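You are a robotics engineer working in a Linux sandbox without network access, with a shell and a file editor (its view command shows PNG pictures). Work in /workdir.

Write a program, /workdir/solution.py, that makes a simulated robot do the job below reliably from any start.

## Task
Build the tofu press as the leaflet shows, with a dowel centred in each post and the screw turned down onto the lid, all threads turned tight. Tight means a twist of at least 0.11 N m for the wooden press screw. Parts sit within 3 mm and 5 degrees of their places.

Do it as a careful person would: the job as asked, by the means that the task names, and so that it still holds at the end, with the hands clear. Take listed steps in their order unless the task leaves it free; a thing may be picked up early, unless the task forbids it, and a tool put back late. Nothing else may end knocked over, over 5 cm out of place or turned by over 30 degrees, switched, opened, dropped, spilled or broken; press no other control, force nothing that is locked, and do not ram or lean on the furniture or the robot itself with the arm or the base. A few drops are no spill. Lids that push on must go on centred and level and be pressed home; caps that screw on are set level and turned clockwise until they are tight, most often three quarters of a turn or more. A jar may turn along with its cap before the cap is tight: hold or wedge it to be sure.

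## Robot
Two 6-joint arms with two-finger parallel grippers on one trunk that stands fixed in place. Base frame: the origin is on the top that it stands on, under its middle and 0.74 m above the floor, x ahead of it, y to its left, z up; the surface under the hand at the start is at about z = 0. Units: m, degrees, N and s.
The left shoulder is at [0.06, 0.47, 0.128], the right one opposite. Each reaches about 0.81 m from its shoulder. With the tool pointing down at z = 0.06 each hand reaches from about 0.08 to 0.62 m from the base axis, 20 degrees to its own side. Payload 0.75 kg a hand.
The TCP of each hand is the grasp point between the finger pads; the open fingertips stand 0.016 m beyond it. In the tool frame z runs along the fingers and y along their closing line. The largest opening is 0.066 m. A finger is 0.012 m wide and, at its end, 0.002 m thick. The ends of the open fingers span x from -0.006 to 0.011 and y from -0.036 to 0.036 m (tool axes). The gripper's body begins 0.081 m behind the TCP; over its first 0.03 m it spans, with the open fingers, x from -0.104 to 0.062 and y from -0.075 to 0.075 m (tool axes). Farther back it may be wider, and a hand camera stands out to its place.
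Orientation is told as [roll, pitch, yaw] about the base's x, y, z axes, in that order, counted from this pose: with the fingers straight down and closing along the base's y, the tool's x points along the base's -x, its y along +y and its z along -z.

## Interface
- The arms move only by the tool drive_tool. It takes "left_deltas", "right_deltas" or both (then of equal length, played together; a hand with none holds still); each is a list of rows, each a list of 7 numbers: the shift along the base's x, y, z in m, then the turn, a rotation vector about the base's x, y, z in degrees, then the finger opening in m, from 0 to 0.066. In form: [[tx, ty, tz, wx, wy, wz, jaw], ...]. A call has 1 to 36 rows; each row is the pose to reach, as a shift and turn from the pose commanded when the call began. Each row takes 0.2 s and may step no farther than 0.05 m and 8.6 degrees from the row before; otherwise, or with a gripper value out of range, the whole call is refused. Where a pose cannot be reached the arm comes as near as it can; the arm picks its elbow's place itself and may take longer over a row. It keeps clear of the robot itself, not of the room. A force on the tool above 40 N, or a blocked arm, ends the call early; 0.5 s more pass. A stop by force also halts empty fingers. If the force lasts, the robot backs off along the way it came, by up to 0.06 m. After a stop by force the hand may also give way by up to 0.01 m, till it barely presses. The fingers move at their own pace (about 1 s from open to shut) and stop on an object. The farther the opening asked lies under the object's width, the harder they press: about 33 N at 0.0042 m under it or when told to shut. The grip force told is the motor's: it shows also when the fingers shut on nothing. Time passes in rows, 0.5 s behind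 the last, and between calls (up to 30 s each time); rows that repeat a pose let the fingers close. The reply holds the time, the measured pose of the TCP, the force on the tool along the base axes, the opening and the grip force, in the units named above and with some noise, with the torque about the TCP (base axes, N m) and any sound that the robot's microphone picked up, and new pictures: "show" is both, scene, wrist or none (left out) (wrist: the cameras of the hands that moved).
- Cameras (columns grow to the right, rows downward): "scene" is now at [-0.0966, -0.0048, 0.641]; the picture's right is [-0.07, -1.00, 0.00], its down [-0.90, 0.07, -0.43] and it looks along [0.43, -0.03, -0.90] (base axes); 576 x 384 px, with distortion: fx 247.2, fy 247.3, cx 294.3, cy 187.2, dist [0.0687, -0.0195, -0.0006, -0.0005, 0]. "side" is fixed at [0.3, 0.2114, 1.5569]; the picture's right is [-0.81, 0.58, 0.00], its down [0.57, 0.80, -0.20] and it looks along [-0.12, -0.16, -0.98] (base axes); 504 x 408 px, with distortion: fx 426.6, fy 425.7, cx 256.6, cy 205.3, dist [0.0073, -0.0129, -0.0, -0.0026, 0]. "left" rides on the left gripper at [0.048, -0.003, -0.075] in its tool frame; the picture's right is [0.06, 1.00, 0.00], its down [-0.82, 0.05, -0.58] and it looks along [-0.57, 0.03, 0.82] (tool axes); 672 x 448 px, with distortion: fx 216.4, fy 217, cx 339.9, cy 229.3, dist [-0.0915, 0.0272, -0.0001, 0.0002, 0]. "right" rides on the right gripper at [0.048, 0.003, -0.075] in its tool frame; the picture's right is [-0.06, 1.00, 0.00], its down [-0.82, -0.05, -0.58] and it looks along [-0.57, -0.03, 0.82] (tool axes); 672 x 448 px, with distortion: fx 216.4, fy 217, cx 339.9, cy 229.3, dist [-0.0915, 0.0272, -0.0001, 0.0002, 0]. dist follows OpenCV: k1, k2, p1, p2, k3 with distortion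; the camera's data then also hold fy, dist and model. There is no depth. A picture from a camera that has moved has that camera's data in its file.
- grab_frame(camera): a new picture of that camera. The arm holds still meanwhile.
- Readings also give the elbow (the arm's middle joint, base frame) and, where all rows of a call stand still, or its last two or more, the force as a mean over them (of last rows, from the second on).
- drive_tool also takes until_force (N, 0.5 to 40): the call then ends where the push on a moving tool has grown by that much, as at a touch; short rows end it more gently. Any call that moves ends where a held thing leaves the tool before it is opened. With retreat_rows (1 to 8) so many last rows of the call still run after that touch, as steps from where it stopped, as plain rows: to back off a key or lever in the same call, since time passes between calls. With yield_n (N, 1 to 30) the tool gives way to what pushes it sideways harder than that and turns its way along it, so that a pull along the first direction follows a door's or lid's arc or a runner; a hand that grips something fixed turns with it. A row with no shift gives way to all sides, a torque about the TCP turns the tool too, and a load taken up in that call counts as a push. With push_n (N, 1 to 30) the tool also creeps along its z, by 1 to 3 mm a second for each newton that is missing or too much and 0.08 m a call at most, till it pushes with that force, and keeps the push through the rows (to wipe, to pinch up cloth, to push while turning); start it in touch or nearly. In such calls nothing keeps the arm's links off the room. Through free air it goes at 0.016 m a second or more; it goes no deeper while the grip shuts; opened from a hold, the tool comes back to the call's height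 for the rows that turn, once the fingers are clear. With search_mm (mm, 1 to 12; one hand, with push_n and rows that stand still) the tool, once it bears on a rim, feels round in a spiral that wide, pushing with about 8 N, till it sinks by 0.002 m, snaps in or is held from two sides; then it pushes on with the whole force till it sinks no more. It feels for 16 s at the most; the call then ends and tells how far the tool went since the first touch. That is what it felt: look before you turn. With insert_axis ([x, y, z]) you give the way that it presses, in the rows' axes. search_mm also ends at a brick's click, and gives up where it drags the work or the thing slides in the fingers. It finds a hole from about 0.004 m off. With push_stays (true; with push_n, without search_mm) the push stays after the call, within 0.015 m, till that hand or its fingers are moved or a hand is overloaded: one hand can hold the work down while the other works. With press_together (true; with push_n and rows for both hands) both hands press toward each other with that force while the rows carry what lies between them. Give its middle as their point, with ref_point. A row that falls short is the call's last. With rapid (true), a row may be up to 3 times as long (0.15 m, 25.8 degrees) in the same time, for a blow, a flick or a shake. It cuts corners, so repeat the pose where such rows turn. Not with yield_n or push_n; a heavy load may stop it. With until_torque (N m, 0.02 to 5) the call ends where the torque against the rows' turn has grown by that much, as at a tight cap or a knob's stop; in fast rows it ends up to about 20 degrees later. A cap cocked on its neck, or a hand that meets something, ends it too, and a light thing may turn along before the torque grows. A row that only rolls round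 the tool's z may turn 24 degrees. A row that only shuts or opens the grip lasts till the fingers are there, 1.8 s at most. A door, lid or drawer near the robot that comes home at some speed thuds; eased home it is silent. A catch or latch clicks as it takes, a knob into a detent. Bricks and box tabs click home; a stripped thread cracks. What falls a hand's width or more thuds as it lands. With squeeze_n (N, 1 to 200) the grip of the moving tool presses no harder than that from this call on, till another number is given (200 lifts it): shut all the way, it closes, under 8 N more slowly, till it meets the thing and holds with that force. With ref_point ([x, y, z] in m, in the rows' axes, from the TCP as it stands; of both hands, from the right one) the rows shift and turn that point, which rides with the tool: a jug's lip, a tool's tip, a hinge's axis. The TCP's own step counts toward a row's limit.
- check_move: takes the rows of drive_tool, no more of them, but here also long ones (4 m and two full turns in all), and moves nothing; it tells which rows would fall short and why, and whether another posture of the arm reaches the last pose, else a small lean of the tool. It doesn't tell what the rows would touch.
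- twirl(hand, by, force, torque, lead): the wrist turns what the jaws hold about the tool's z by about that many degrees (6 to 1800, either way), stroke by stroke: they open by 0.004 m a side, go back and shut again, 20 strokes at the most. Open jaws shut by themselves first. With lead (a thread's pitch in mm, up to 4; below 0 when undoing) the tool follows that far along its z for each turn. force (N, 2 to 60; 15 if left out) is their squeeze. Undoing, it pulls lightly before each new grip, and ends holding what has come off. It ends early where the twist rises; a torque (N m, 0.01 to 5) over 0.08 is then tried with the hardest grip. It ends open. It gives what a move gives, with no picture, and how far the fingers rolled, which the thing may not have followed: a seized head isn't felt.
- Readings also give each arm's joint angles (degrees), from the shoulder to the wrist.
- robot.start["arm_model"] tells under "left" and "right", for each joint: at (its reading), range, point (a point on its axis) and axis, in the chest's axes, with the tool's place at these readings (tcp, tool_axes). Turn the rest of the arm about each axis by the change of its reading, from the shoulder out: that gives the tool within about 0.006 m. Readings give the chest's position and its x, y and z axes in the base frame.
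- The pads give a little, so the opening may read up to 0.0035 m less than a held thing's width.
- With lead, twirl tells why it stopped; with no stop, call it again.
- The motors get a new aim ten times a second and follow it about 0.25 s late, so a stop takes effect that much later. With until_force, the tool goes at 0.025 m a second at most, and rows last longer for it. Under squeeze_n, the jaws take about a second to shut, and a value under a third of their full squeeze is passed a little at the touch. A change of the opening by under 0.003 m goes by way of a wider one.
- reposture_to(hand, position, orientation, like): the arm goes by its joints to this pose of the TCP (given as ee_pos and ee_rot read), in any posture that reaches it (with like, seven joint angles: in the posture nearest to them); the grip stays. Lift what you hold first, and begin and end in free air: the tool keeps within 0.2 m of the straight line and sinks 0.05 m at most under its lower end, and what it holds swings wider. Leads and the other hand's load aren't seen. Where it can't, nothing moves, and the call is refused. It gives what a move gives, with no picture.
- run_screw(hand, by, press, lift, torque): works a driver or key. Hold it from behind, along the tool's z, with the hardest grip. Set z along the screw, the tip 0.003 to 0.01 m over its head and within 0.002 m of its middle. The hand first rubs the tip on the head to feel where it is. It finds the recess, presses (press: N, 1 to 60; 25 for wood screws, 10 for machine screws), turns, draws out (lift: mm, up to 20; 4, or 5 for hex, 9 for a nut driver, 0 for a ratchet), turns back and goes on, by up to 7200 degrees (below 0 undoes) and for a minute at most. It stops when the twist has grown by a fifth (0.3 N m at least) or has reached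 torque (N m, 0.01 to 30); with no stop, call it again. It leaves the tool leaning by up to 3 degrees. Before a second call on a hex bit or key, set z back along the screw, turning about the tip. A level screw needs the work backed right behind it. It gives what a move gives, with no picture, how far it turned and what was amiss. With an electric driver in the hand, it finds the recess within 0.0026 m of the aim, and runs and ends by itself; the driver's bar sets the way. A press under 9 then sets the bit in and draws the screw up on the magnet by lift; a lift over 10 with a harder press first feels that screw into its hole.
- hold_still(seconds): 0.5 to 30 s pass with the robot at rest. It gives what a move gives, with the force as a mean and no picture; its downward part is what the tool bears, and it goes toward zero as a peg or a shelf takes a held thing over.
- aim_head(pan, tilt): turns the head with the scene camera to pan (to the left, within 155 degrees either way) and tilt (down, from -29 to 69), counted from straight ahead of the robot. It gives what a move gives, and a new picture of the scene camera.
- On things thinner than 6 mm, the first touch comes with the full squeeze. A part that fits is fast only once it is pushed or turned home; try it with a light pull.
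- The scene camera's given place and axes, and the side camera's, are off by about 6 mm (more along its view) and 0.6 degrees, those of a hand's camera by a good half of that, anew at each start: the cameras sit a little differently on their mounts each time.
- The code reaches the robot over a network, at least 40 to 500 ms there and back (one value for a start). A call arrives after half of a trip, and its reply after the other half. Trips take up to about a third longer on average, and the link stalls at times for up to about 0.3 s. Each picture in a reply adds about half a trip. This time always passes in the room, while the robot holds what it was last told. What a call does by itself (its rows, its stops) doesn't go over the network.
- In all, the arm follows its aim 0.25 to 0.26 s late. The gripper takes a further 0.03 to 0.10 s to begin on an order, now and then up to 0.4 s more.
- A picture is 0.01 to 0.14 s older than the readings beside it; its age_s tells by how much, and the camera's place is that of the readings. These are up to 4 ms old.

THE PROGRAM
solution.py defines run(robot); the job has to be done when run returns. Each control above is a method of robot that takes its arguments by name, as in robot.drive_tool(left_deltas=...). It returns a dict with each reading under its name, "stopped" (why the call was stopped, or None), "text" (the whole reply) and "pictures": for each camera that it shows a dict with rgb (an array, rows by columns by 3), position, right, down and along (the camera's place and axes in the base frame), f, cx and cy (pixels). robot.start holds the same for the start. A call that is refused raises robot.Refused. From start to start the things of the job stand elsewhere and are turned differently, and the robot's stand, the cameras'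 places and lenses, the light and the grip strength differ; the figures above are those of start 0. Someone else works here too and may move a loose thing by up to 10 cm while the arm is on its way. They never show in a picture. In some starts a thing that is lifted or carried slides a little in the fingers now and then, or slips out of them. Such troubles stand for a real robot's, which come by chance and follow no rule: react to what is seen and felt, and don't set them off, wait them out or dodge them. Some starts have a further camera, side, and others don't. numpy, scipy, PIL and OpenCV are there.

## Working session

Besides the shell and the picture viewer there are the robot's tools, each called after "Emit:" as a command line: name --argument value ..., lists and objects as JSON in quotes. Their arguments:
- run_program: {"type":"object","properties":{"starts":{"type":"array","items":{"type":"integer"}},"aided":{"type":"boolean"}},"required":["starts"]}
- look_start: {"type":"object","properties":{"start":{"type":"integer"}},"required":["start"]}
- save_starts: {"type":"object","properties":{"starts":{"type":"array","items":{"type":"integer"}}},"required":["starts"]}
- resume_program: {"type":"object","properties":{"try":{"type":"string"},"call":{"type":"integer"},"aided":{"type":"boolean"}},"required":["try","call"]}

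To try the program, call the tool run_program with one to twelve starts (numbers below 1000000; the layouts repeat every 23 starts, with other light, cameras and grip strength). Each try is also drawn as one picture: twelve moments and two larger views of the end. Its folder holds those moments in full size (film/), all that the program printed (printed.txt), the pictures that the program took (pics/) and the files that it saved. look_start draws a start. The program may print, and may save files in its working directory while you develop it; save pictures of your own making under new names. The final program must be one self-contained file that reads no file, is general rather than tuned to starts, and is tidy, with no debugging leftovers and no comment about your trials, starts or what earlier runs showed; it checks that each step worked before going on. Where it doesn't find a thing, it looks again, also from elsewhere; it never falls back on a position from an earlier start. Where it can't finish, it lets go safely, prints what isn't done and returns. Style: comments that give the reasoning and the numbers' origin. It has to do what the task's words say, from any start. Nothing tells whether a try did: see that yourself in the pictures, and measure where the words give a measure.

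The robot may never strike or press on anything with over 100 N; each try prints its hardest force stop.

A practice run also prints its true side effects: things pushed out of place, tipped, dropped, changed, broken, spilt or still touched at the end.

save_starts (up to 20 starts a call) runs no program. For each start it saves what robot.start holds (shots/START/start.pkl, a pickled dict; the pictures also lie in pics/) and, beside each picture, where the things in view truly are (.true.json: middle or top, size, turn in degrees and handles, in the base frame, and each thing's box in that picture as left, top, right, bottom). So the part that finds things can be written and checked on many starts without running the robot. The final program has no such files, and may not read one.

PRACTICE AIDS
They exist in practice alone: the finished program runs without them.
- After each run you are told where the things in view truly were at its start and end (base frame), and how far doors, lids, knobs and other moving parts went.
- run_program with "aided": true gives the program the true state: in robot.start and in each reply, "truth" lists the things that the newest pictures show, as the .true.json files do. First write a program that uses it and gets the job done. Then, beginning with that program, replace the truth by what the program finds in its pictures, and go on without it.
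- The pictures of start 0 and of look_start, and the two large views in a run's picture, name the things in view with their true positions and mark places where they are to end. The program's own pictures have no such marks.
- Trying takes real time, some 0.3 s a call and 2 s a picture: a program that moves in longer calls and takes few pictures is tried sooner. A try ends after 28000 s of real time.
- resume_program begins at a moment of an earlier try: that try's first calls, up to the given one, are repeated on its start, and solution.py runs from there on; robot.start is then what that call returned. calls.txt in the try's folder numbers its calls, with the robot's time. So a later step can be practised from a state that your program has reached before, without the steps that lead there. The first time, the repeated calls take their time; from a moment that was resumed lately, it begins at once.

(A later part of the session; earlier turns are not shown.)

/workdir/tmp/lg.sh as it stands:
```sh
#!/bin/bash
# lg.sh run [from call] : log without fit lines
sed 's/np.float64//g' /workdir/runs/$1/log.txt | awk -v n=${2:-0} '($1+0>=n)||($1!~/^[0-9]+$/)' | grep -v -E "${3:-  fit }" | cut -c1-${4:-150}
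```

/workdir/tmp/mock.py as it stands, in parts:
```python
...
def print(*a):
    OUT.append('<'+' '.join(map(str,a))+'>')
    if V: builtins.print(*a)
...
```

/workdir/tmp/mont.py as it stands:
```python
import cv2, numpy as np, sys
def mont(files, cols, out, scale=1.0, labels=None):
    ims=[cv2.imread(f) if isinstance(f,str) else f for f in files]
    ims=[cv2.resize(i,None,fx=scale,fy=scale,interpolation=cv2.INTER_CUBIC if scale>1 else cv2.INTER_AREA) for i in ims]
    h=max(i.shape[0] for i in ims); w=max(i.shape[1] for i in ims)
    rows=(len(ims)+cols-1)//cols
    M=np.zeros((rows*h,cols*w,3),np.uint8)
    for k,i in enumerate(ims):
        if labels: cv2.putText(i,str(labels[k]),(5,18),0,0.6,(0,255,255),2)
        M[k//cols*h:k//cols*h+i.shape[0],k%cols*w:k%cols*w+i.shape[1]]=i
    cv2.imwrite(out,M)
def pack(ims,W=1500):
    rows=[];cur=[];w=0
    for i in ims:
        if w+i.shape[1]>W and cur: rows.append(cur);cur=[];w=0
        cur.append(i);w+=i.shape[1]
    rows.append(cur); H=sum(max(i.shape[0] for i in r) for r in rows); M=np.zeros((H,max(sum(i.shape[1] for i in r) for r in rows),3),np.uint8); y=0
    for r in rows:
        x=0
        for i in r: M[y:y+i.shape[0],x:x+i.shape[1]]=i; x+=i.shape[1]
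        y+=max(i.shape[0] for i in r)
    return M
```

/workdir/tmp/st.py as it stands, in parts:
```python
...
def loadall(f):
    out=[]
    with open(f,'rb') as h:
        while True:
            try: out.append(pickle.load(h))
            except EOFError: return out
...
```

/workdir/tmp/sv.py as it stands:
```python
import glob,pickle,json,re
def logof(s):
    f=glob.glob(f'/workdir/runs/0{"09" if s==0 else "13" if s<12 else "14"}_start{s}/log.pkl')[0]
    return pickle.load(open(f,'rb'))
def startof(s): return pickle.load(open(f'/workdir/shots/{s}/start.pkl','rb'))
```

Emit:
run_program --starts '[50,68,55,51,52,48,47,27]' --aided true

```text
start 50: the program ran to its end; ended at 1939 s after 844 calls; force stops 0; side effects: none; picture: runs/029_start50/film.png
truly, at the start (base frame, m): tofu press base middle [0.313, 0.05, 0.02], turned -157.0 degrees; long mould side middle [0.46, 0.427, 0.04], turned -93.0 degrees; short mould side middle [0.335, 0.444, 0.038], turned -93.0 degrees; press post middle [0.603, -0.245, 0.082], turned 125.0 degrees; beam dowel middle [0.311, -0.203, 0.024], turned -94.0 degrees; long mould side middle [0.4, 0.43, 0.04], turned -93.0 degrees; short mould side middle [0.276, 0.447, 0.038], turned -93.0 degrees; press post middle [0.33, -0.376, 0.092], turned -155.0 degrees; beam dowel middle [0.306, -0.273, 0.024], turned -94.0 degrees; mould lid middle [0.271, 0.278, 0.048], turned -7.0 degrees; press beam middle [0.153, -0.254, 0.02], turned 93.0 degrees; wooden press screw middle [0.333, -0.455, 0.049], turned -8.0 degrees; tofu press leaflet middle [0.614, 0.027, 0.133], turned -89.0 degrees; blue draining board middle [0.319, -0.305, 0.018], turned -94.0 degrees; blue draining board middle [0.362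, 0.377, 0.011], turned -93.0 degrees
truly, at the end (base frame, m): tofu press base middle [0.245, -0.013, 0.02], turned 176.0 degrees; long mould side middle [0.248, 0.032, 0.065], turned 176.0 degrees; short mould side middle [0.185, -0.008, 0.068], turned -94.0 degrees; press post middle [0.134, -0.004, 0.088], turned 176.0 degrees; beam dowel middle [0.357, -0.022, 0.146], turned -5.0 degrees; long mould side middle [0.242, -0.058, 0.065], turned -4.0 degrees; short mould side middle [0.305, -0.018, 0.068], turned 86.0 degrees; press post middle [0.358, -0.022, 0.088], turned 175.0 degrees; beam dowel middle [0.134, -0.003, 0.146], turned 176.0 degrees; mould lid middle [0.245, -0.012, 0.078], turned 176.0 degrees; press beam middle [0.245, -0.012, 0.135], turned -4.0 degrees; wooden press screw middle [0.245, -0.012, 0.155], turned 64.0 degrees; blue draining board middle [0.362, 0.377, 0.011], turned -93.0 degrees; blue draining board middle [0.319, -0.304, 0.018], turned -94.0 degrees
844 The press is built and its screw is tight.
844 1939s END cpu 289

start 68: the program ran to its end; ended at 2119 s after 1093 calls; force stops 0; side effects: none; picture: runs/029_start68/film.png
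truly, at the start (base frame, m): tofu press base middle [0.302, 0.083, 0.02], turned -84.0 degrees; long mould side middle [0.411, 0.469, 0.04], turned -90.0 degrees; short mould side middle [0.286, 0.479, 0.038], turned -90.0 degrees; press post middle [0.346, -0.5, 0.013], turned 169.0 degrees; beam dowel middle [0.223, -0.149, 0.024], turned -79.0 degrees; long mould side middle [0.351, 0.469, 0.04], turned -90.0 degrees; short mould side middle [0.226, 0.479, 0.038], turned -90.0 degrees; press post middle [0.249, -0.299, 0.092], turned 89.0 degrees; beam dowel middle [0.236, -0.218, 0.024], turned -79.0 degrees; mould lid middle [0.169, 0.297, 0.045], turned 87.0 degrees; press beam middle [0.073, -0.196, 0.015], turned 94.0 degrees; wooden press screw middle [0.342, -0.188, 0.049], turned 112.0 degrees; blue draining board middle [0.257, -0.246, 0.018], turned -79.0 degrees; blue draining board middle [0.316, 0.414, 0.011], turned -90.0 degrees
truly, at the end (base frame, m): tofu press base middle [0.251, 0.008, 0.02], turned -173.0 degrees; long mould side middle [0.258, -0.037, 0.065], turned 7.0 degrees; short mould side middle [0.311, 0.015, 0.068], turned 97.0 degrees; press post middle [0.362, 0.022, 0.088], turned 7.0 degrees; beam dowel middle [0.362, 0.021, 0.146], turned 8.0 degrees; long mould side middle [0.246, 0.053, 0.065], turned -173.0 degrees; short mould side middle [0.193, 0.001, 0.068], turned -83.0 degrees; press post middle [0.139, -0.006, 0.088], turned -173.0 degrees; beam dowel middle [0.139, -0.005, 0.146], turned 6.0 degrees; mould lid middle [0.251, 0.007, 0.078], turned 7.0 degrees; press beam middle [0.25, 0.008, 0.135], turned 7.0 degrees; wooden press screw middle [0.25, 0.008, 0.155], turned -44.0 degrees; blue draining board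 middle [0.316, 0.414, 0.011], turned -90.0 degrees; blue draining board middle [0.257, -0.245, 0.018], turned -79.0 degrees
67 trouble: the press isn't where it was
179 trouble: the long side isn't where it was
234 trouble: the left arm has no free way
690 trouble: the dowel isn't in the hand
806 trouble: the dowel isn't in the hand
1093 The press is built and its screw is tight.
1093 2119s END cpu 417

start 55: the program ran to its end; ended at 2124 s after 1104 calls; force stops 0; side effects: none; picture: runs/029_start55/film.png
truly, at the start (base frame, m): tofu press base middle [0.256, 0.014, 0.02], turned -100.0 degrees; long mould side middle [0.462, 0.404, 0.04], turned -86.0 degrees; short mould side middle [0.337, 0.405, 0.038], turned -86.0 degrees; press post middle [0.075, -0.157, 0.082], turned -38.0 degrees; beam dowel middle [0.349, -0.205, 0.024], turned -91.0 degrees; long mould side middle [0.402, 0.4, 0.04], turned -86.0 degrees; short mould side middle [0.277, 0.401, 0.038], turned -86.0 degrees; press post middle [0.621, -0.197, 0.016], turned 90.0 degrees; beam dowel middle [0.348, -0.275, 0.024], turned -91.0 degrees; mould lid middle [0.112, 0.247, 0.038], turned -145.0 degrees; press beam middle [0.27, -0.426, 0.028], turned 53.0 degrees; wooden press screw middle [0.537, -0.335, 0.039], turned -85.0 degrees; blue draining board middle [0.363, -0.306, 0.018], turned -91.0 degrees; blue draining board middle [0.371, 0.343, 0.011], turned -86.0 degrees
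truly, at the end (base frame, m): tofu press base middle [0.256, -0.011, 0.02], turned 176.0 degrees; long mould side middle [0.259, 0.033, 0.065], turned 176.0 degrees; short mould side middle [0.196, -0.008, 0.068], turned -94.0 degrees; press post middle [0.367, -0.019, 0.088], turned 175.0 degrees; beam dowel middle [0.367, -0.02, 0.146], turned -4.0 degrees; long mould side middle [0.253, -0.057, 0.065], turned -4.0 degrees; short mould side middle [0.316, -0.016, 0.068], turned 87.0 degrees; press post middle [0.143, -0.004, 0.088], turned -4.0 degrees; beam dowel middle [0.144, -0.004, 0.146], turned 176.0 degrees; mould lid middle [0.255, -0.01, 0.078], turned -4.0 degrees; press beam middle [0.255, -0.011, 0.135], turned -4.0 degrees; wooden press screw middle [0.255, -0.011, 0.155], turned 60.0 degrees; blue draining board middle [0.371, 0.343, 0.011], turned -86.0 degrees; blue draining board middle [0.363, -0.306, 0.018], turned -91.0 degrees
103 trouble: the left hand stopped: stopped in row 19 (left hand): the held thing left the tool; the commanded pose is now the measured one
104 while clearing up: the long side isn't in the hand
411 trouble: a post isn't found
455 trouble: a post isn't found
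499 trouble: the post can't be taken where it lies
545 trouble: the screw isn't where it was
676 trouble: the beam isn't in the hand
1104 The press is built and its screw is tight.
1104 2124s END cpu 467

start 51: the program ran to its end; ended at 2038 s after 971 calls; force stops 0; side effects: none; picture: runs/029_start51/film.png
truly, at the start (base frame, m): tofu press base middle [0.364, 0.032, 0.02], turned 87.0 degrees; long mould side middle [0.45, 0.419, 0.04], turned -94.0 degrees; short mould side middle [0.326, 0.437, 0.038], turned -94.0 degrees; press post middle [0.618, -0.383, 0.082], turned -16.0 degrees; beam dowel middle [0.317, -0.226, 0.024], turned -91.0 degrees; long mould side middle [0.39, 0.423, 0.04], turned -94.0 degrees; short mould side middle [0.266, 0.442, 0.038], turned -94.0 degrees; press post middle [0.421, -0.112, 0.057], turned 178.0 degrees; beam dowel middle [0.316, -0.296, 0.024], turned -91.0 degrees; mould lid middle [0.198, 0.302, 0.045], turned 64.0 degrees; press beam middle [0.137, -0.191, 0.015], turned -120.0 degrees; wooden press screw middle [0.353, -0.364, 0.049], turned 114.0 degrees; tofu press leaflet middle [0.59, -0.022, 0.133], turned -91.0 degrees; blue draining board middle [0.351, 0.37, 0.011], turned -94.0 degrees; blue draining board middle [0.33, -0.328, 0.018], turned -91.0 degrees
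truly, at the end (base frame, m): tofu press base middle [0.257, -0.008, 0.02], turned -3.0 degrees; long mould side middle [0.256, -0.053, 0.065], turned -2.0 degrees; short mould side middle [0.198, -0.005, 0.068], turned 87.0 degrees; press post middle [0.144, -0.003, 0.088], turned -3.0 degrees; beam dowel middle [0.144, -0.003, 0.146], turned -2.0 degrees; long mould side middle [0.26, 0.037, 0.065], turned 177.0 degrees; short mould side middle [0.318, -0.011, 0.068], turned -93.0 degrees; press post middle [0.37, -0.014, 0.088], turned 177.0 degrees; beam dowel middle [0.369, -0.013, 0.146], turned -2.0 degrees; mould lid middle [0.257, -0.009, 0.078], turned 177.0 degrees; press beam middle [0.257, -0.009, 0.135], turned -3.0 degrees; wooden press screw middle [0.257, -0.009, 0.155], turned 55.0 degrees; blue draining board middle [0.351, 0.371, 0.011], turned -94.0 degrees; blue draining board middle [0.337, -0.323, 0.018], turned -92.0 degrees
243 trouble: the short side isn't in the hand
632 trouble: the dowel isn't in the hand
751 trouble: the screw isn't in the hand
971 The press is built and its screw is tight.
971 2038s END cpu 356

start 52: the program ran to its end; ended at 2343 s after 1203 calls; force stops 0; side effects: none; picture: runs/029_start52/film.png
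truly, at the start (base frame, m): tofu press base middle [0.405, 0.026, 0.02], turned -95.0 degrees; long mould side middle [0.418, 0.411, 0.04], turned -107.0 degrees; short mould side middle [0.301, 0.456, 0.038], turned -107.0 degrees; press post middle [0.603, -0.309, 0.082], turned 149.0 degrees; beam dowel middle [0.34, -0.229, 0.024], turned -90.0 degrees; long mould side middle [0.36, 0.428, 0.04], turned -107.0 degrees; short mould side middle [0.243, 0.473, 0.038], turned -107.0 degrees; press post middle [0.584, -0.414, 0.082], turned -179.0 degrees; beam dowel middle [0.34, -0.299, 0.024], turned -90.0 degrees; mould lid middle [0.211, 0.0, 0.038], turned 74.0 degrees; press beam middle [0.167, -0.298, 0.015], turned 101.0 degrees; wooden press screw middle [0.469, -0.207, 0.049], turned -9.0 degrees; blue draining board middle [0.311, 0.385, 0.011], turned -107.0 degrees; blue draining board middle [0.355, -0.33, 0.018], turned -90.0 degrees; tofu press leaflet middle [0.622, -0.024, 0.133], turned -88.0 degrees
truly, at the end (base frame, m): tofu press base middle [0.229, -0.002, 0.02], turned 172.0 degrees; long mould side middle [0.235, 0.042, 0.065], turned 173.0 degrees; short mould side middle [0.29, -0.01, 0.068], turned -97.0 degrees; press post middle [0.116, 0.013, 0.088], turned -9.0 degrees; beam dowel middle [0.117, 0.013, 0.146], turned 170.0 degrees; long mould side middle [0.224, -0.047, 0.065], turned 173.0 degrees; short mould side middle [0.17, 0.005, 0.068], turned 83.0 degrees; press post middle [0.341, -0.016, 0.088], turned 172.0 degrees; beam dowel middle [0.34, -0.016, 0.146], turned -8.0 degrees; mould lid middle [0.231, -0.004, 0.078], turned 173.0 degrees; press beam middle [0.229, -0.001, 0.135], turned 172.0 degrees; wooden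 press screw middle [0.229, -0.001, 0.155], turned -179.0 degrees; blue draining board middle [0.31, 0.385, 0.011], turned -106.0 degrees; blue draining board middle [0.365, -0.327, 0.018], turned -90.0 degrees
103 trouble: the left hand stopped: stopped in row 10 (left hand): the held thing left the tool; the commanded pose is now the measured one
104 while clearing up: the long side isn't in the hand
346 trouble: the left hand stopped: stopped in row 7 (left hand): the held thing left the tool; the commanded pose is now the measured one
347 while clearing up: the lid isn't in the hand
460 trouble: the post isn't in the hand
693 trouble: the dowel isn't in the hand
1203 The press is built and its screw is tight.
1203 2343s END cpu 427

start 48: the program ran to its end; ended at 2004 s after 970 calls; force stops 0; side effects: none; picture: runs/029_start48/film.png
truly, at the start (base frame, m): tofu press base middle [0.389, 0.017, 0.02], turned 79.0 degrees; long mould side middle [0.412, 0.477, 0.04], turned -79.0 degrees; short mould side middle [0.288, 0.464, 0.038], turned -79.0 degrees; press post middle [0.115, -0.255, 0.082], turned -155.0 degrees; beam dowel middle [0.354, -0.209, 0.024], turned -88.0 degrees; long mould side middle [0.353, 0.466, 0.04], turned -79.0 degrees; short mould side middle [0.229, 0.453, 0.038], turned -79.0 degrees; press post middle [0.324, -0.532, 0.082], turned -121.0 degrees; beam dowel middle [0.356, -0.279, 0.024], turned -88.0 degrees; mould lid middle [0.098, 0.148, 0.038], turned -15.0 degrees; press beam middle [0.193, -0.072, 0.021], turned 104.0 degrees; wooden press screw middle [0.396, -0.339, 0.049], turned -170.0 degrees; blue draining board middle [0.329, 0.406, 0.011], turned -79.0 degrees; tofu press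 leaflet middle [0.625, -0.017, 0.133], turned -89.0 degrees; blue draining board middle [0.372, -0.309, 0.018], turned -88.0 degrees
truly, at the end (base frame, m): tofu press base middle [0.254, -0.008, 0.02], turned -3.0 degrees; long mould side middle [0.257, 0.036, 0.065], turned 177.0 degrees; short mould side middle [0.314, -0.013, 0.068], turned 87.0 degrees; press post middle [0.366, -0.015, 0.088], turned 177.0 degrees; beam dowel middle [0.365, -0.016, 0.146], turned -3.0 degrees; long mould side middle [0.251, -0.054, 0.065], turned 177.0 degrees; short mould side middle [0.193, -0.005, 0.068], turned -93.0 degrees; press post middle [0.142, -0.001, 0.088], turned -3.0 degrees; beam dowel middle [0.142, -0.001, 0.146], turned -3.0 degrees; mould lid middle [0.254, -0.007, 0.078], turned 177.0 degrees; press beam middle [0.254, -0.008, 0.135], turned -4.0 degrees; wooden press screw middle [0.254, -0.008, 0.155], turned -2.0 degrees; blue draining board middle [0.328, 0.405, 0.011], turned -79.0 degrees; blue draining board middle [0.372, -0.309, 0.018], turned -88.0 degrees
53 trouble: the right hand stopped: stopped in row 7 (right hand): the held thing left the tool; the commanded pose is now the measured one
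54 while clearing up: the beam isn't in the hand
111 trouble: the beam isn't in the hand
167 trouble: the right hand stopped: stopped in row 14 (right hand): the held thing left the tool; the commanded pose is now the measured one
168 while clearing up: the beam isn't in the hand
245 trouble: the lid isn't in the hand
338 the base is let go early: the press isn't where it was
970 The press is built and its screw is tight.
970 2004s END cpu 391

start 47: the program ran to its end; ended at 1863 s after 884 calls; force stops 0; side effects: none; picture: runs/029_start47/film.png
truly, at the start (base frame, m): tofu press base middle [0.359, 0.014, 0.02], turned 119.0 degrees; long mould side middle [0.476, 0.433, 0.04], turned -90.0 degrees; short mould side middle [0.351, 0.442, 0.038], turned -90.0 degrees; press post middle [0.293, -0.413, 0.092], turned -38.0 degrees; beam dowel middle [0.338, -0.24, 0.024], turned -97.0 degrees; long mould side middle [0.416, 0.432, 0.04], turned -90.0 degrees; short mould side middle [0.291, 0.441, 0.038], turned -90.0 degrees; press post middle [0.552, -0.248, 0.082], turned -127.0 degrees; beam dowel middle [0.329, -0.309, 0.024], turned -97.0 degrees; mould lid middle [0.166, 0.327, 0.038], turned 50.0 degrees; press beam middle [0.218, -0.379, 0.033], turned -92.0 degrees; wooden press screw middle [0.54, -0.411, 0.039], turned 32.0 degrees; tofu press leaflet middle [0.625, 0.015, 0.133], turned -90.0 degrees; blue draining board middle [0.381, 0.377, 0.011], turned -90.0 degrees; blue draining board middle [0.34, -0.342, 0.018], turned -97.0 degrees
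truly, at the end (base frame, m): tofu press base middle [0.258, -0.004, 0.02], turned -177.0 degrees; long mould side middle [0.256, 0.041, 0.065], turned -177.0 degrees; short mould side middle [0.198, -0.008, 0.068], turned -87.0 degrees; press post middle [0.371, 0.002, 0.088], turned 3.0 degrees; beam dowel middle [0.37, 0.003, 0.146], turned 3.0 degrees; long mould side middle [0.262, -0.049, 0.065], turned 3.0 degrees; short mould side middle [0.319, -0.001, 0.068], turned -87.0 degrees; press post middle [0.147, -0.01, 0.088], turned 3.0 degrees; beam dowel middle [0.146, -0.01, 0.146], turned 3.0 degrees; mould lid middle [0.258, -0.004, 0.078], turned -177.0 degrees; press beam middle [0.258, -0.004, 0.135], turned 3.0 degrees; wooden press screw middle [0.258, -0.004, 0.155], turned 12.0 degrees; blue draining board middle [0.382, 0.377, 0.011], turned -90.0 degrees; blue draining board middle [0.34, -0.342, 0.018], turned -97.0 degrees
86 trouble: the long side isn't in the hand
608 trouble: the screw isn't in the hand
676 trouble: the screw isn't where it was
884 The press is built and its screw is tight.
884 1862s END cpu 276

start 27: the program ran to its end; ended at 1589 s after 833 calls; force stops 0; side effects: none; picture: runs/029_start27/film.png
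truly, at the start (base frame, m): tofu press base middle [0.313, 0.05, 0.02], turned -157.0 degrees; long mould side middle [0.46, 0.427, 0.04], turned -93.0 degrees; short mould side middle [0.335, 0.444, 0.038], turned -93.0 degrees; press post middle [0.603, -0.245, 0.082], turned 125.0 degrees; beam dowel middle [0.311, -0.203, 0.024], turned -94.0 degrees; long mould side middle [0.4, 0.43, 0.04], turned -93.0 degrees; short mould side middle [0.276, 0.447, 0.038], turned -93.0 degrees; press post middle [0.33, -0.376, 0.092], turned -155.0 degrees; beam dowel middle [0.306, -0.273, 0.024], turned -94.0 degrees; mould lid middle [0.271, 0.278, 0.048], turned -7.0 degrees; press beam middle [0.153, -0.254, 0.02], turned 93.0 degrees; wooden press screw middle [0.333, -0.455, 0.049], turned -8.0 degrees; tofu press leaflet middle [0.614, 0.027, 0.133], turned -89.0 degrees; blue draining board middle [0.362, 0.377, 0.011], turned -93.0 degrees; blue draining board middle [0.319, -0.305, 0.018], turned -94.0 degrees
truly, at the end (base frame, m): tofu press base middle [0.248, -0.01, 0.02], turned 178.0 degrees; long mould side middle [0.247, -0.055, 0.065], turned -3.0 degrees; short mould side middle [0.189, -0.007, 0.068], turned -92.0 degrees; press post middle [0.136, -0.005, 0.088], turned 177.0 degrees; beam dowel middle [0.136, -0.006, 0.146], turned -2.0 degrees; long mould side middle [0.25, 0.035, 0.065], turned 177.0 degrees; short mould side middle [0.309, -0.012, 0.068], turned 88.0 degrees; press post middle [0.359, -0.015, 0.088], turned 177.0 degrees; beam dowel middle [0.359, -0.015, 0.146], turned -2.0 degrees; mould lid middle [0.249, -0.01, 0.078], turned 178.0 degrees; press beam middle [0.247, -0.01, 0.135], turned -3.0 degrees; wooden press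 screw middle [0.247, -0.01, 0.155], turned 67.0 degrees; blue draining board middle [0.362, 0.377, 0.011], turned -93.0 degrees; blue draining board middle [0.32, -0.304, 0.018], turned -94.0 degrees
78 the base is let go early: the right hand stopped: stopped in row 1 (right hand): the held thing left the tool; the commanded pose is now the measured one
90 the base is let go early: the right hand stopped: stopped in row 4 (right hand): the held thing left the tool; the commanded pose is now the measured one
101 trouble: the base isn't in the hand
582 trouble: the dowel isn't in the hand
833 The press is built and its screw is tight.
833 1589s END cpu 261
```

```bash
cd /workdir/tmp; for x in "68 672 690" "68 788 806" "51 614 632" "27 564 582"; do set -- $x; echo "== $1"; ./lg.sh 029_start$1 $2 "  fit |home|MARK" | awk -v n=$3 '$1<=n' | tail -9 | cut -c1-130; done
```

```text
== 68
674 1326s   off [-0.5 -0.1 0.0 | 0.2 -0.1 -0.4] 16.7 err [-2.9 -0.8 -1.4] 0.0436
677 1329s   off [0.1 0.6 -0.1 | -0.0 0.0 0.1] -1.0 err [-2.1 -1.1 -0.9] 0.0436
682 1335s SEAT beam 0.85 [0.1 0.8 -1.0 | 0.5 -0.1 0.1] err [-2.   0.1 -0.8]
684 1345s PLAN dowel right 3.9 cost 0.44999999999999996 [112.    0.  127.7]
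686 1350s spot dowel 0.81 [-2.1 -0.6 -0.7 | -0.0 0.2 0.2]
688 1351s spot dowel 0.82 [-0.0 0.3 -0.0 | -0.0 0.2 0.0]
689 1353s at grasp dowel [-0.7 -0.9 -0.4 | -0.2 0.2 0.2]
690 1354s width 0.0212
690 1354s PRINT trouble: the dowel isn't in the hand
== 68
788 1542s   off [0.2 0.0 -0.3 | 2.4 -0.4 0.1] -1.4 err [-0.5  0.2 -0.2] 0.0104
791 1544s   off [-0.1 0.0 -0.1 | -0.2 -0.1 0.2] -0.8 err [-0.8  0.9 -0.1] 0.0104
796 1550s SEAT dowel 0.67 [0.1 1.5 -2.4 | 0.3 0.4 -0.3] err [-0.2  0.9 -0.7]
799 1563s PLAN dowel right 3.41 cost 0.15 [112.    0.  127.7]
802 1571s spot dowel 0.81 [-2.1 0.7 0.7 | -0.1 0.2 0.4]
804 1573s spot dowel 0.82 [-0.3 0.0 -0.1 | -0.1 0.4 -0.0]
805 1575s at grasp dowel [-0.5 0.5 0.2 | 0.1 0.1 -0.1]
806 1576s width 0.0199
806 1576s PRINT trouble: the dowel isn't in the hand
== 51
615 1272s   off [0.6 -0.0 0.4 | 0.7 0.0 -0.4] 1.2 err [-0.1  1.   0.2] 0.0105
619 1276s   off [0.2 0.0 0.8 | -1.4 0.1 0.6] -0.8 err [-0.6  1.   0.3] 0.0105
624 1284s SEAT dowel 0.73 [-2.7 1.3 -1.9 | -0.1 0.1 1.3] err [-0.5  0.3 -0.2]
626 1295s PLAN dowel right 3.46 cost 0.75 [112.    0.  127.7]
628 1299s spot dowel 0.67 [-0.1 -3.0 -2.0 | -0.1 -0.5 0.1]
630 1302s spot dowel 0.7 [-0.0 0.0 0.3 | -0.0 -0.3 0.4]
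631 1304s at grasp dowel [0.1 0.6 0.6 | -0.2 -0.0 -0.1]
632 1306s width 0.0211
632 1306s PRINT trouble: the dowel isn't in the hand
== 27
565 1085s   off [0.3 -0.0 0.1 | -0.1 -0.1 -0.5] -2.1 err [ 0.3 -0.9 -0.1] 0.0106
569 1088s   off [0.7 -0.0 -0.7 | 0.1 -0.1 -0.3] 0.3 err [ 0.6 -0.4  0. ] 0.0106
574 1095s SEAT dowel 0.74 [-2.8 0.5 -2.0 | -0.5 0.1 0.2] err [ 0.3 -0.4 -0.3]
576 1105s PLAN dowel right 3.57 cost 0.75 [112.    0.  127.7]
578 1110s spot dowel 0.71 [-2.9 -3.4 -0.3 | -0.0 -0.6 0.3]
580 1111s spot dowel 0.7 [-0.3 -0.9 -0.2 | -0.1 -0.0 0.6]
581 1113s at grasp dowel [0.9 -0.8 0.4 | 0.2 -0.1 -0.1]
582 1115s width 0.0215
582 1115s PRINT trouble: the dowel isn't in the hand
```

```bash
cd /workdir/tmp; python3 - <<'E' 2>&1 | tail -24 | cut -c1-200
from st import *
for run,n0 in (('029_start68',690),('029_start68',806),('029_start51',632),('029_start27',582)):
    for n,name,kw,o in loadall(f'/workdir/runs/{run}/replies.pkl')[n0-2:n0+1]:
        if 'right_ee_pos' in o: print(run[-2:],n,round(o['time_s'],2),o['right_ee_pos'],o['right_ee_rot'],o['right_gripper_width'],o['right_finger_force'],o['right_contact_force'])
ims=[cv2.imread(f'/workdir/runs/{r}/ov/{n:04d}_spot.jpg')[120:420,300:720] for r,n in (('029_start68',688),('029_start68',804),('029_start51',630),('029_start27',580))]
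cv2.imwrite('a.png',np.vstack([np.hstack(ims[:2]),np.hstack(ims[2:])]))
E
```

```text
68 689 1353.2 [0.2627, -0.149, 0.0388] [1.9, 20.1, 8.7] 0.0223 0.1 [0.8, 0.1, 7.2]
68 690 1354.4 [0.2627, -0.149, 0.0387] [1.9, 20.1, 8.8] 0.0212 30.1 [0.0, -3.1, 8.5]
68 691 1355.3 [0.2627, -0.149, 0.0387] [1.9, 20.1, 8.8] 0.0212 30.3 [-0.7, -2.6, 7.1]
68 805 1574.9 [0.2139, -0.167, 0.0302] [0.9, 11.3, -173.3] 0.0221 0.1 [0.2, 0.8, 5.6]
68 806 1576.1 [0.214, -0.1673, 0.0299] [0.9, 11.2, -173.3] 0.0199 29.7 [-3.0, -6.8, 5.4]
68 807 1576.9 [0.2141, -0.1673, 0.0299] [1.0, 11.2, -173.3] 0.0199 29.6 [-2.6, -5.6, 3.8]
51 631 1304.2 [0.2783, -0.2764, 0.0341] [-3.5, -48.5, 9.4] 0.0216 0.1 [-4.3, -5.0, 2.8]
51 632 1305.7 [0.2786, -0.2764, 0.0341] [-3.7, -48.4, 9.4] 0.0211 32.7 [-3.7, -7.8, 3.5]
51 633 1306.7 [0.2787, -0.2763, 0.0341] [-3.7, -48.3, 9.4] 0.0211 33.7 [-3.9, -7.4, 2.7]
27 581 1113.4 [0.2789, -0.272, 0.0366] [-6.8, -48.7, 5.8] 0.0221 0.1 [-1.1, 1.9, 4.8]
27 582 1114.7 [0.279, -0.2719, 0.0365] [-6.9, -48.7, 6.2] 0.0215 32.8 [1.7, 0.1, 0.3]
27 583 1115.6 [0.279, -0.2719, 0.0365] [-6.9, -48.7, 6.2] 0.0215 33.2 [1.8, 0.6, 1.2]
```

View /workdir/tmp/a.png

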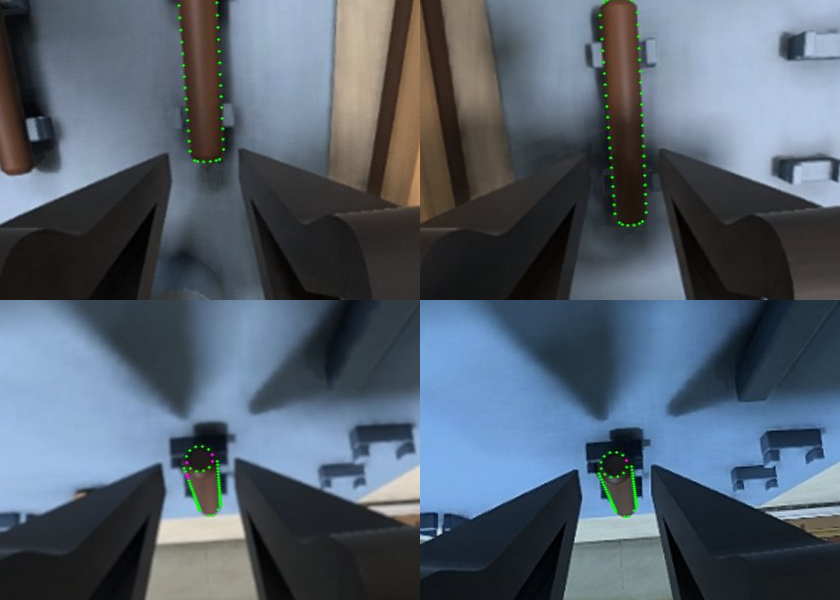

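```bash
cd /workdir/tmp; ./lg.sh 029_start27 46 "  fit |home|MARK|found|again [ldspb]" | awk '$1<=190' | head -34 | cut -c1-140; echo; grep -h "dragging" ../runs/029_start{68,55,51}/log.txt | cut -c1-80 | head -60 | awk '{printf "%s%s", $0, (NR%2?"   ||  ":"\n")}'
```

```text
46 91s survey [10, 9] [320.51  51.4   20.1 ]
46 91s ASIDE beam right [ 161.21 -252.78   18.88] [ 0.   -0.24  0.97] [ 515.28 -406.95   15.  ] [0. 0. 1.]
48 126s spot beam 0.77 [0.1 0.1 -1.8 | 0.2 -0.4 0.3]
50 128s spot beam 0.77 [-0.2 -0.5 0.2 | -0.3 0.1 0.0]
51 130s at grasp beam [0.0 -0.5 -0.3 | 0.0 -0.1 0.3]
54 134s grip beam 0.54 [1.1 -0.1 0.4 | 0.8 -9.9 0.4] 0.0434
57 145s grip beam 0.82 [-0.2 0.0 0.2 | -0.5 -0.6 -0.1] 0.0435
62 152s spot beam 0.84 [0.4 0.2 -1.8 | 0.1 -0.1 0.0]
68 168s at grasp base [-0.8 -0.6 -0.8 | -0.2 -0.1 0.1]
71 171s   dragging [-6.4 2.1 0.0 | 0.0 0.0 0.2] 0 0.0341
73 174s   dragging [-7.9 0.7 0.0 | 0.0 0.0 0.8] 0 0.0341
75 176s   dragging [-3.9 -0.3 0.0 | 0.0 0.0 1.0] 0 0.0341
77 178s   dragging [6.1 -10.0 0.0 | 0.0 0.0 -2.2] 0 0.0245
78 180s    ! drive_tool stopped in row 1 (right hand): the held thing left the tool; the commanded pose is now the measured one None None
78 180s PRINT the base is let go early: the right hand stopped: stopped in row 1 (right hand): the held thing left the tool; the commanded p
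82 185s DRAGGED right [13.7 10.5 -2.3 | -0.3 -0.5 2.3]
88 200s at grasp base [-1.5 -0.3 -1.1 | -0.1 -0.3 -0.1]
90 203s    ! drive_tool stopped in row 4 (right hand): the held thing left the tool; the commanded pose is now the measured one None None
90 203s PRINT the base is let go early: the right hand stopped: stopped in row 4 (right hand): the held thing left the tool; the commanded p
94 208s DRAGGED right [13.3 11.7 -2.3 | -0.3 -0.4 2.1]
100 223s at grasp base [-0.9 3.7 -3.5 | -0.8 -0.4 -0.2]
101 224s width 0.0
101 224s PRINT trouble: the base isn't in the hand
148 318s survey [9, 9] [264.05   8.21  20.17]
154 345s at grasp base [0.3 0.4 0.5 | 0.0 -0.2 -0.2]
157 348s   dragging [-5.5 -1.2 0.0 | 0.0 0.0 0.8] 0 0.0341
159 350s   dragging [-3.9 1.5 0.0 | 0.0 0.0 1.2] 0 0.0341
163 355s DRAGGED right [3.2 -0.9 -3.7 | -0.2 0.3 -1.2]
165 363s PLAN long side left 4.94 cost 0.0 [ 0.   45.05 45.  ]
167 368s spot long side 0.74 [-1.0 -0.6 -0.8 | -1.1 0.4 -0.4]
169 370s spot long side 0.79 [-0.5 -2.0 -2.0 | 0.2 -0.0 -0.1]
170 372s at grasp long side [1.0 0.6 -0.2 | 0.0 0.1 0.0]
173 375s grip long side 0.78 [-0.0 0.1 -0.4 | 0.4 -0.8 0.0] 0.0087
177 391s watch 54 0.43 [ 36.79  10.29 114.42  66.31  62.47 126.37]

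139 317s   dragging [-2.6 -1.3 0.0 | 0.0 0.0 -4.4] -1 0.0341   ||  141 319s   dragging [-3.5 1.8 0.0 | 0.0 0.0 -4.0] -4 0.0346
143 322s   dragging [0.7 2.2 0.0 | 0.0 0.0 -5.2] -8 0.036   ||  145 324s   dragging [5.1 2.2 0.0 | 0.0 0.0 0.3] -9 0.0364
147 326s   dragging [6.6 -0.5 0.0 | 0.0 0.0 1.9] -8 0.0359   ||  149 328s   dragging [-3.0 -2.8 0.0 | 0.0 0.0 0.5] -7 0.0357
151 330s   dragging [-6.8 -3.1 0.0 | 0.0 0.0 3.8] -4 0.0349   ||  153 332s   dragging [-7.1 -5.2 0.0 | 0.0 0.0 2.7] -1 0.0341
155 334s   dragging [-5.0 -1.8 0.0 | 0.0 0.0 1.2] -1 0.0341   ||  157 336s   dragging [-2.6 0.6 0.0 | 0.0 0.0 -0.3] -1 0.0341
54 128s   dragging [5.5 2.8 0.0 | 0.0 0.0 -6.0] -2 0.0343   ||  56 129s   dragging [5.1 3.8 0.0 | 0.0 0.0 -4.2] -6 0.0352
58 132s   dragging [3.3 6.9 0.0 | 0.0 0.0 -6.9] -12 0.0374   ||  60 134s   dragging [2.2 6.3 0.0 | 0.0 0.0 -4.5] -15 0.0379
62 137s   dragging [3.2 4.5 0.0 | 0.0 0.0 -5.3] -21 0.0411   ||  64 138s   dragging [2.1 1.6 0.0 | 0.0 0.0 -1.0] -22 0.0415
66 140s   dragging [-0.0 1.4 0.0 | 0.0 0.0 -1.5] -23 0.0424   ||  68 143s   dragging [-0.7 1.6 0.0 | 0.0 0.0 -0.8] -24 0.0429
70 145s   dragging [-0.6 0.3 0.0 | 0.0 0.0 -0.7] -25 0.0431   ||  72 148s   dragging [0.1 0.6 0.0 | 0.0 0.0 0.6] -24 0.0431
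85 171s   dragging [-2.1 1.0 0.0 | 0.0 0.0 3.8] 1 0.0342   ||  87 172s   dragging [-3.1 1.0 0.0 | 0.0 0.0 1.8] 2 0.0344
87 229s   dragging [-6.7 -8.4 0.0 | 0.0 0.0 -5.5] -2 0.0343   ||  89 231s   dragging [-4.5 -8.3 0.0 | 0.0 0.0 -3.8] -4 0.0351
91 234s   dragging [-5.7 -9.8 0.0 | 0.0 0.0 -5.6] -9 0.0359   ||  93 237s   dragging [0.1 -1.4 0.0 | 0.0 0.0 -0.3] -10 0.0367
95 240s   dragging [-0.2 -2.2 0.0 | 0.0 0.0 -1.9] -11 0.0369   ||  97 242s   dragging [0.5 -4.7 0.0 | 0.0 0.0 -2.4] -13 0.0376
99 246s   dragging [0.1 -2.7 0.0 | 0.0 0.0 -1.0] -15 0.0384   ||  101 248s   dragging [-1.5 -4.2 0.0 | 0.0 0.0 -1.8] -16 0.0389
103 251s   dragging [-1.2 -1.9 0.0 | 0.0 0.0 0.3] -16 0.039   ||  105 254s   dragging [-2.8 -2.6 0.0 | 0.0 0.0 -1.1] -17 0.0392
107 256s   dragging [-5.2 -2.5 0.0 | 0.0 0.0 0.5] -16 0.0392   ||  109 258s   dragging [-2.3 1.2 0.0 | 0.0 0.0 5.3] -12 0.0377
111 261s   dragging [-1.1 2.1 0.0 | 0.0 0.0 5.9] -7 0.0359   ||  124 287s   dragging [-3.8 1.4 0.0 | 0.0 0.0 3.1] 1 0.034
126 289s   dragging [-3.6 1.4 0.0 | 0.0 0.0 1.8] 1 0.034   ||  
```

```bash
cd /workdir/tmp; ./lg.sh 029_start55 0 "  fit |home|MARK|  off|sway|SEAT|watch|dragging|again [lds]" | grep -E "post|screw|PRINT" | awk '$1<=640' | cut -c1-170 | sed 's/array//g' | head -44; echo; ./lg.sh 029_start68 160 "  fit |home|MARK|  off|sway|SEAT|watch|dragging|again [dpb]" | awk '$1<=300' | cut -c1-150 | head -24; timeout 100 python3 g2.py 029 2>&1 | tail | cut -c1-170
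```

```text
46 86s found post ((0.88), ([  77.14, -157.49,   81.9 ]), ([0.  , 0.01, 1.  ]))
46 86s found post ((0.42), ([275.74, 128.4 ,  30.53]), ([-0.24, -0.95, -0.22]))
46 86s found screw ((0.8), ([ 542.25, -328.45,   39.35]), ([ 0., -0.,  1.]))
103 200s PRINT trouble: the left hand stopped: stopped in row 19 (left hand): the held thing left the tool; the commanded pose is now the measured one
104 201s PRINT while clearing up: the long side isn't in the hand
151 295s again post 0.88 [0.1 0.2 -0.1 | -0.0 -0.1 -0.2]
151 295s found post ((0.3), ([253.92,  74.94,  68.12]), ([-0.74, -0.67, -0.09]))
352 666s PLAN post right 4.85 cost 0.15 [111.8   0.   68.2]
354 670s spot post 0.74 [-0.0 0.7 -1.9 | 0.2 -0.7 -0.4]
356 672s spot post 0.72 [-0.2 -0.6 -0.1 | -0.2 0.1 -0.1]
357 674s at grasp post [0.3 -0.1 0.9 | -0.1 -0.1 0.2]
360 678s grip post 0.69 [-0.1 0.1 -1.6 | -0.0 -0.2 -0.5] 0.0253
411 766s PRINT trouble: a post isn't found
455 848s again post 0.78 [-0.0 0.8 -0.3 | 0.9 0.1 -0.0]
455 848s found post ((0.52), ([260.51,  62.94,  33.45]), ([ 0.17, -0.98,  0.05]))
455 848s PRINT trouble: a post isn't found
499 960s again post 0.77 [-0.1 0.7 -0.3 | 0.8 0.0 0.1]
499 960s found post ((0.65), ([262.86,  53.38,  27.02]), ([0.74, 0.67, 0.02]))
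499 960s PRINT trouble: the post can't be taken where it lies
543 1072s again post 0.79 [-0.0 0.7 -0.3 | 0.7 -0.0 0.2]
543 1072s again post 0.59 [-1.0 0.3 0.6 | -0.5 -0.2 -0.9]
543 1072s found post ((0.89), ([ 623.68, -189.28,   15.96]), ([-1.  ,  0.04,  0.03]))
543 1072s ASIDE screw right [ 542.47 -328.27   39.76] [-0.01 -0.    1.  ] [ 548.   -455.75   39.  ] [0. 0. 1.]
545 1105s spot screw 0.0 [0.0 0.0 0.0 | 0.0 0.0 0.0]
545 1105s PRINT trouble: the screw isn't where it was
591 1193s again post 0.77 [0.0 0.9 -0.3 | 0.9 0.0 -0.3]
591 1193s again post 0.75 [-0.1 0.1 0.2 | 0.1 0.3 0.0]
591 1193s found screw ((0.86), ([ 596.73, -413.08,   19.22]), ([-0.06, -0.98,  0.2 ]))
591 1193s ASIDE post right [ 623.53 -189.13   16.12] [-1.    0.05  0.03] [ 108.57 -202.43   13.  ] [-1.  0.  0.]
593 1221s spot post 0.86 [-1.9 1.8 -0.9 | 0.4 -0.2 0.3]
595 1223s spot post 0.85 [-0.4 0.1 0.1 | -0.1 -0.0 0.0]
596 1224s at grasp post [-0.5 0.3 0.0 | 0.0 0.0 -0.1]
599 1229s grip post 0.83 [0.5 -0.6 0.2 | 0.2 -0.0 0.4] 0.0398
602 1242s grip post 0.87 [0.1 0.1 0.1 | 0.0 0.0 -0.1] 0.0398
607 1249s spot post 0.88 [-0.1 1.2 0.8 | 0.3 -0.9 0.7]
608 1253s ASIDE post right [ 108.46 -201.22   13.82] [-1.   -0.    0.02] [ 146.93 -155.44   82.  ] [0. 0. 1.]
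610 1259s spot post 0.84 [0.4 -1.8 -2.0 | -0.5 1.1 -0.2]
612 1261s spot post 0.86 [-0.6 0.0 -0.2 | -0.0 -0.7 0.1]
613 1263s at grasp post [-0.3 -0.0 -0.1 | -0.4 0.1 0.5]
616 1267s grip post 0.83 [-0.0 -0.2 -0.8 | 0.1 -0.3 -0.6] 0.0394
619 1275s grip post 0.83 [0.5 0.1 -0.2 | -0.1 -0.1 -0.0] 0.0394
624 1282s spot post 0.85 [-2.0 2.0 0.5 | -0.2 0.0 0.6]
626 1291s PLAN post left 4.57 cost 0.3 [-111.8    0.    68.2]
629 1297s spot post 0.84 [1.6 -3.4 -0.1 | -0.1 -0.4 -1.2]

161 341s DRAGGED left [2.8 -0.8 0.1 | -0.2 -0.3 0.3]
163 349s LAY long side (40, 0) [523.61 442.02  26.2 ]
165 363s spot long side 0.78 [-1.8 0.3 -0.4 | 0.2 -0.0 0.2]
167 365s spot long side 0.83 [-0.1 -0.3 -0.6 | -0.1 0.3 -0.2]
168 367s at grasp long side [-0.1 -0.8 -0.1 | -0.1 0.0 0.1]
171 370s grip long side 0.85 [0.5 0.1 -0.3 | 0.0 -0.1 -0.1] 0.0136
174 378s grip long side 0.9 [0.0 -0.0 -0.1 | 0.1 -0.1 0.0] 0.0136
179 384s spot long side 0.2 [0.0 0.0 0.0 | 0.0 0.0 0.0]
179 384s PRINT trouble: the long side isn't where it was
226 478s survey again 1 0.93 [255.57  10.14  20.04] 8.7
226 478s again long side 0.78 [-0.6 0.3 -0.5 | 0.2 0.1 -0.0]
226 478s again short side 0.71 [-0.3 -0.1 1.4 | 1.2 0.5 -0.1]
226 478s again short side 0.8 [-0.7 -0.2 0.0 | -0.5 0.8 -0.1]
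226 478s again lid 0.87 [3.1 -1.3 1.9 | -0.4 0.5 0.2]
226 478s again screw 0.75 [-0.3 0.9 -0.7 | -0.3 -0.4 -0.1]
226 478s found long side ((0.83), array([525.96, 442.99,   4.3 ]), array([ 0.  , -1.  , -0.01]))
226 478s LAY short side (40, 0) [278.62 345.46  34.28]
228 512s spot short side 0.85 [0.1 1.0 2.4 | 0.8 -0.2 -0.2]
230 514s spot short side 0.85 [-0.7 -0.6 -0.2 | 0.1 0.2 -0.1]
231 516s at grasp short side [0.2 -0.5 0.3 | 0.1 0.2 -0.4]
234 519s grip short side 0.86 [-0.4 -0.0 -0.4 | -0.4 -0.2 0.3] 0.0094
234 519s PRINT trouble: the left arm has no free way
239 554s grip short side 0.84 [-0.1 0.0 0.0 | 0.2 0.1 -0.1] 0.0094
244 561s spot short side 0.89 [1.5 0.0 -1.1 | 0.3 0.4 -0.1]
029_start52 wooden press screw 458 459 [ 0.47 -0.21  0.05] 0 -9.0 -> [0.445, -0.167, 0.025] 90 53.0 hand 0.23
029_start52 wooden press screw 459 460 [ 0.45 -0.17  0.03] 90 53.0 -> [0.5, -0.125, 0.018] 79 -153.0 hand 0.28
```

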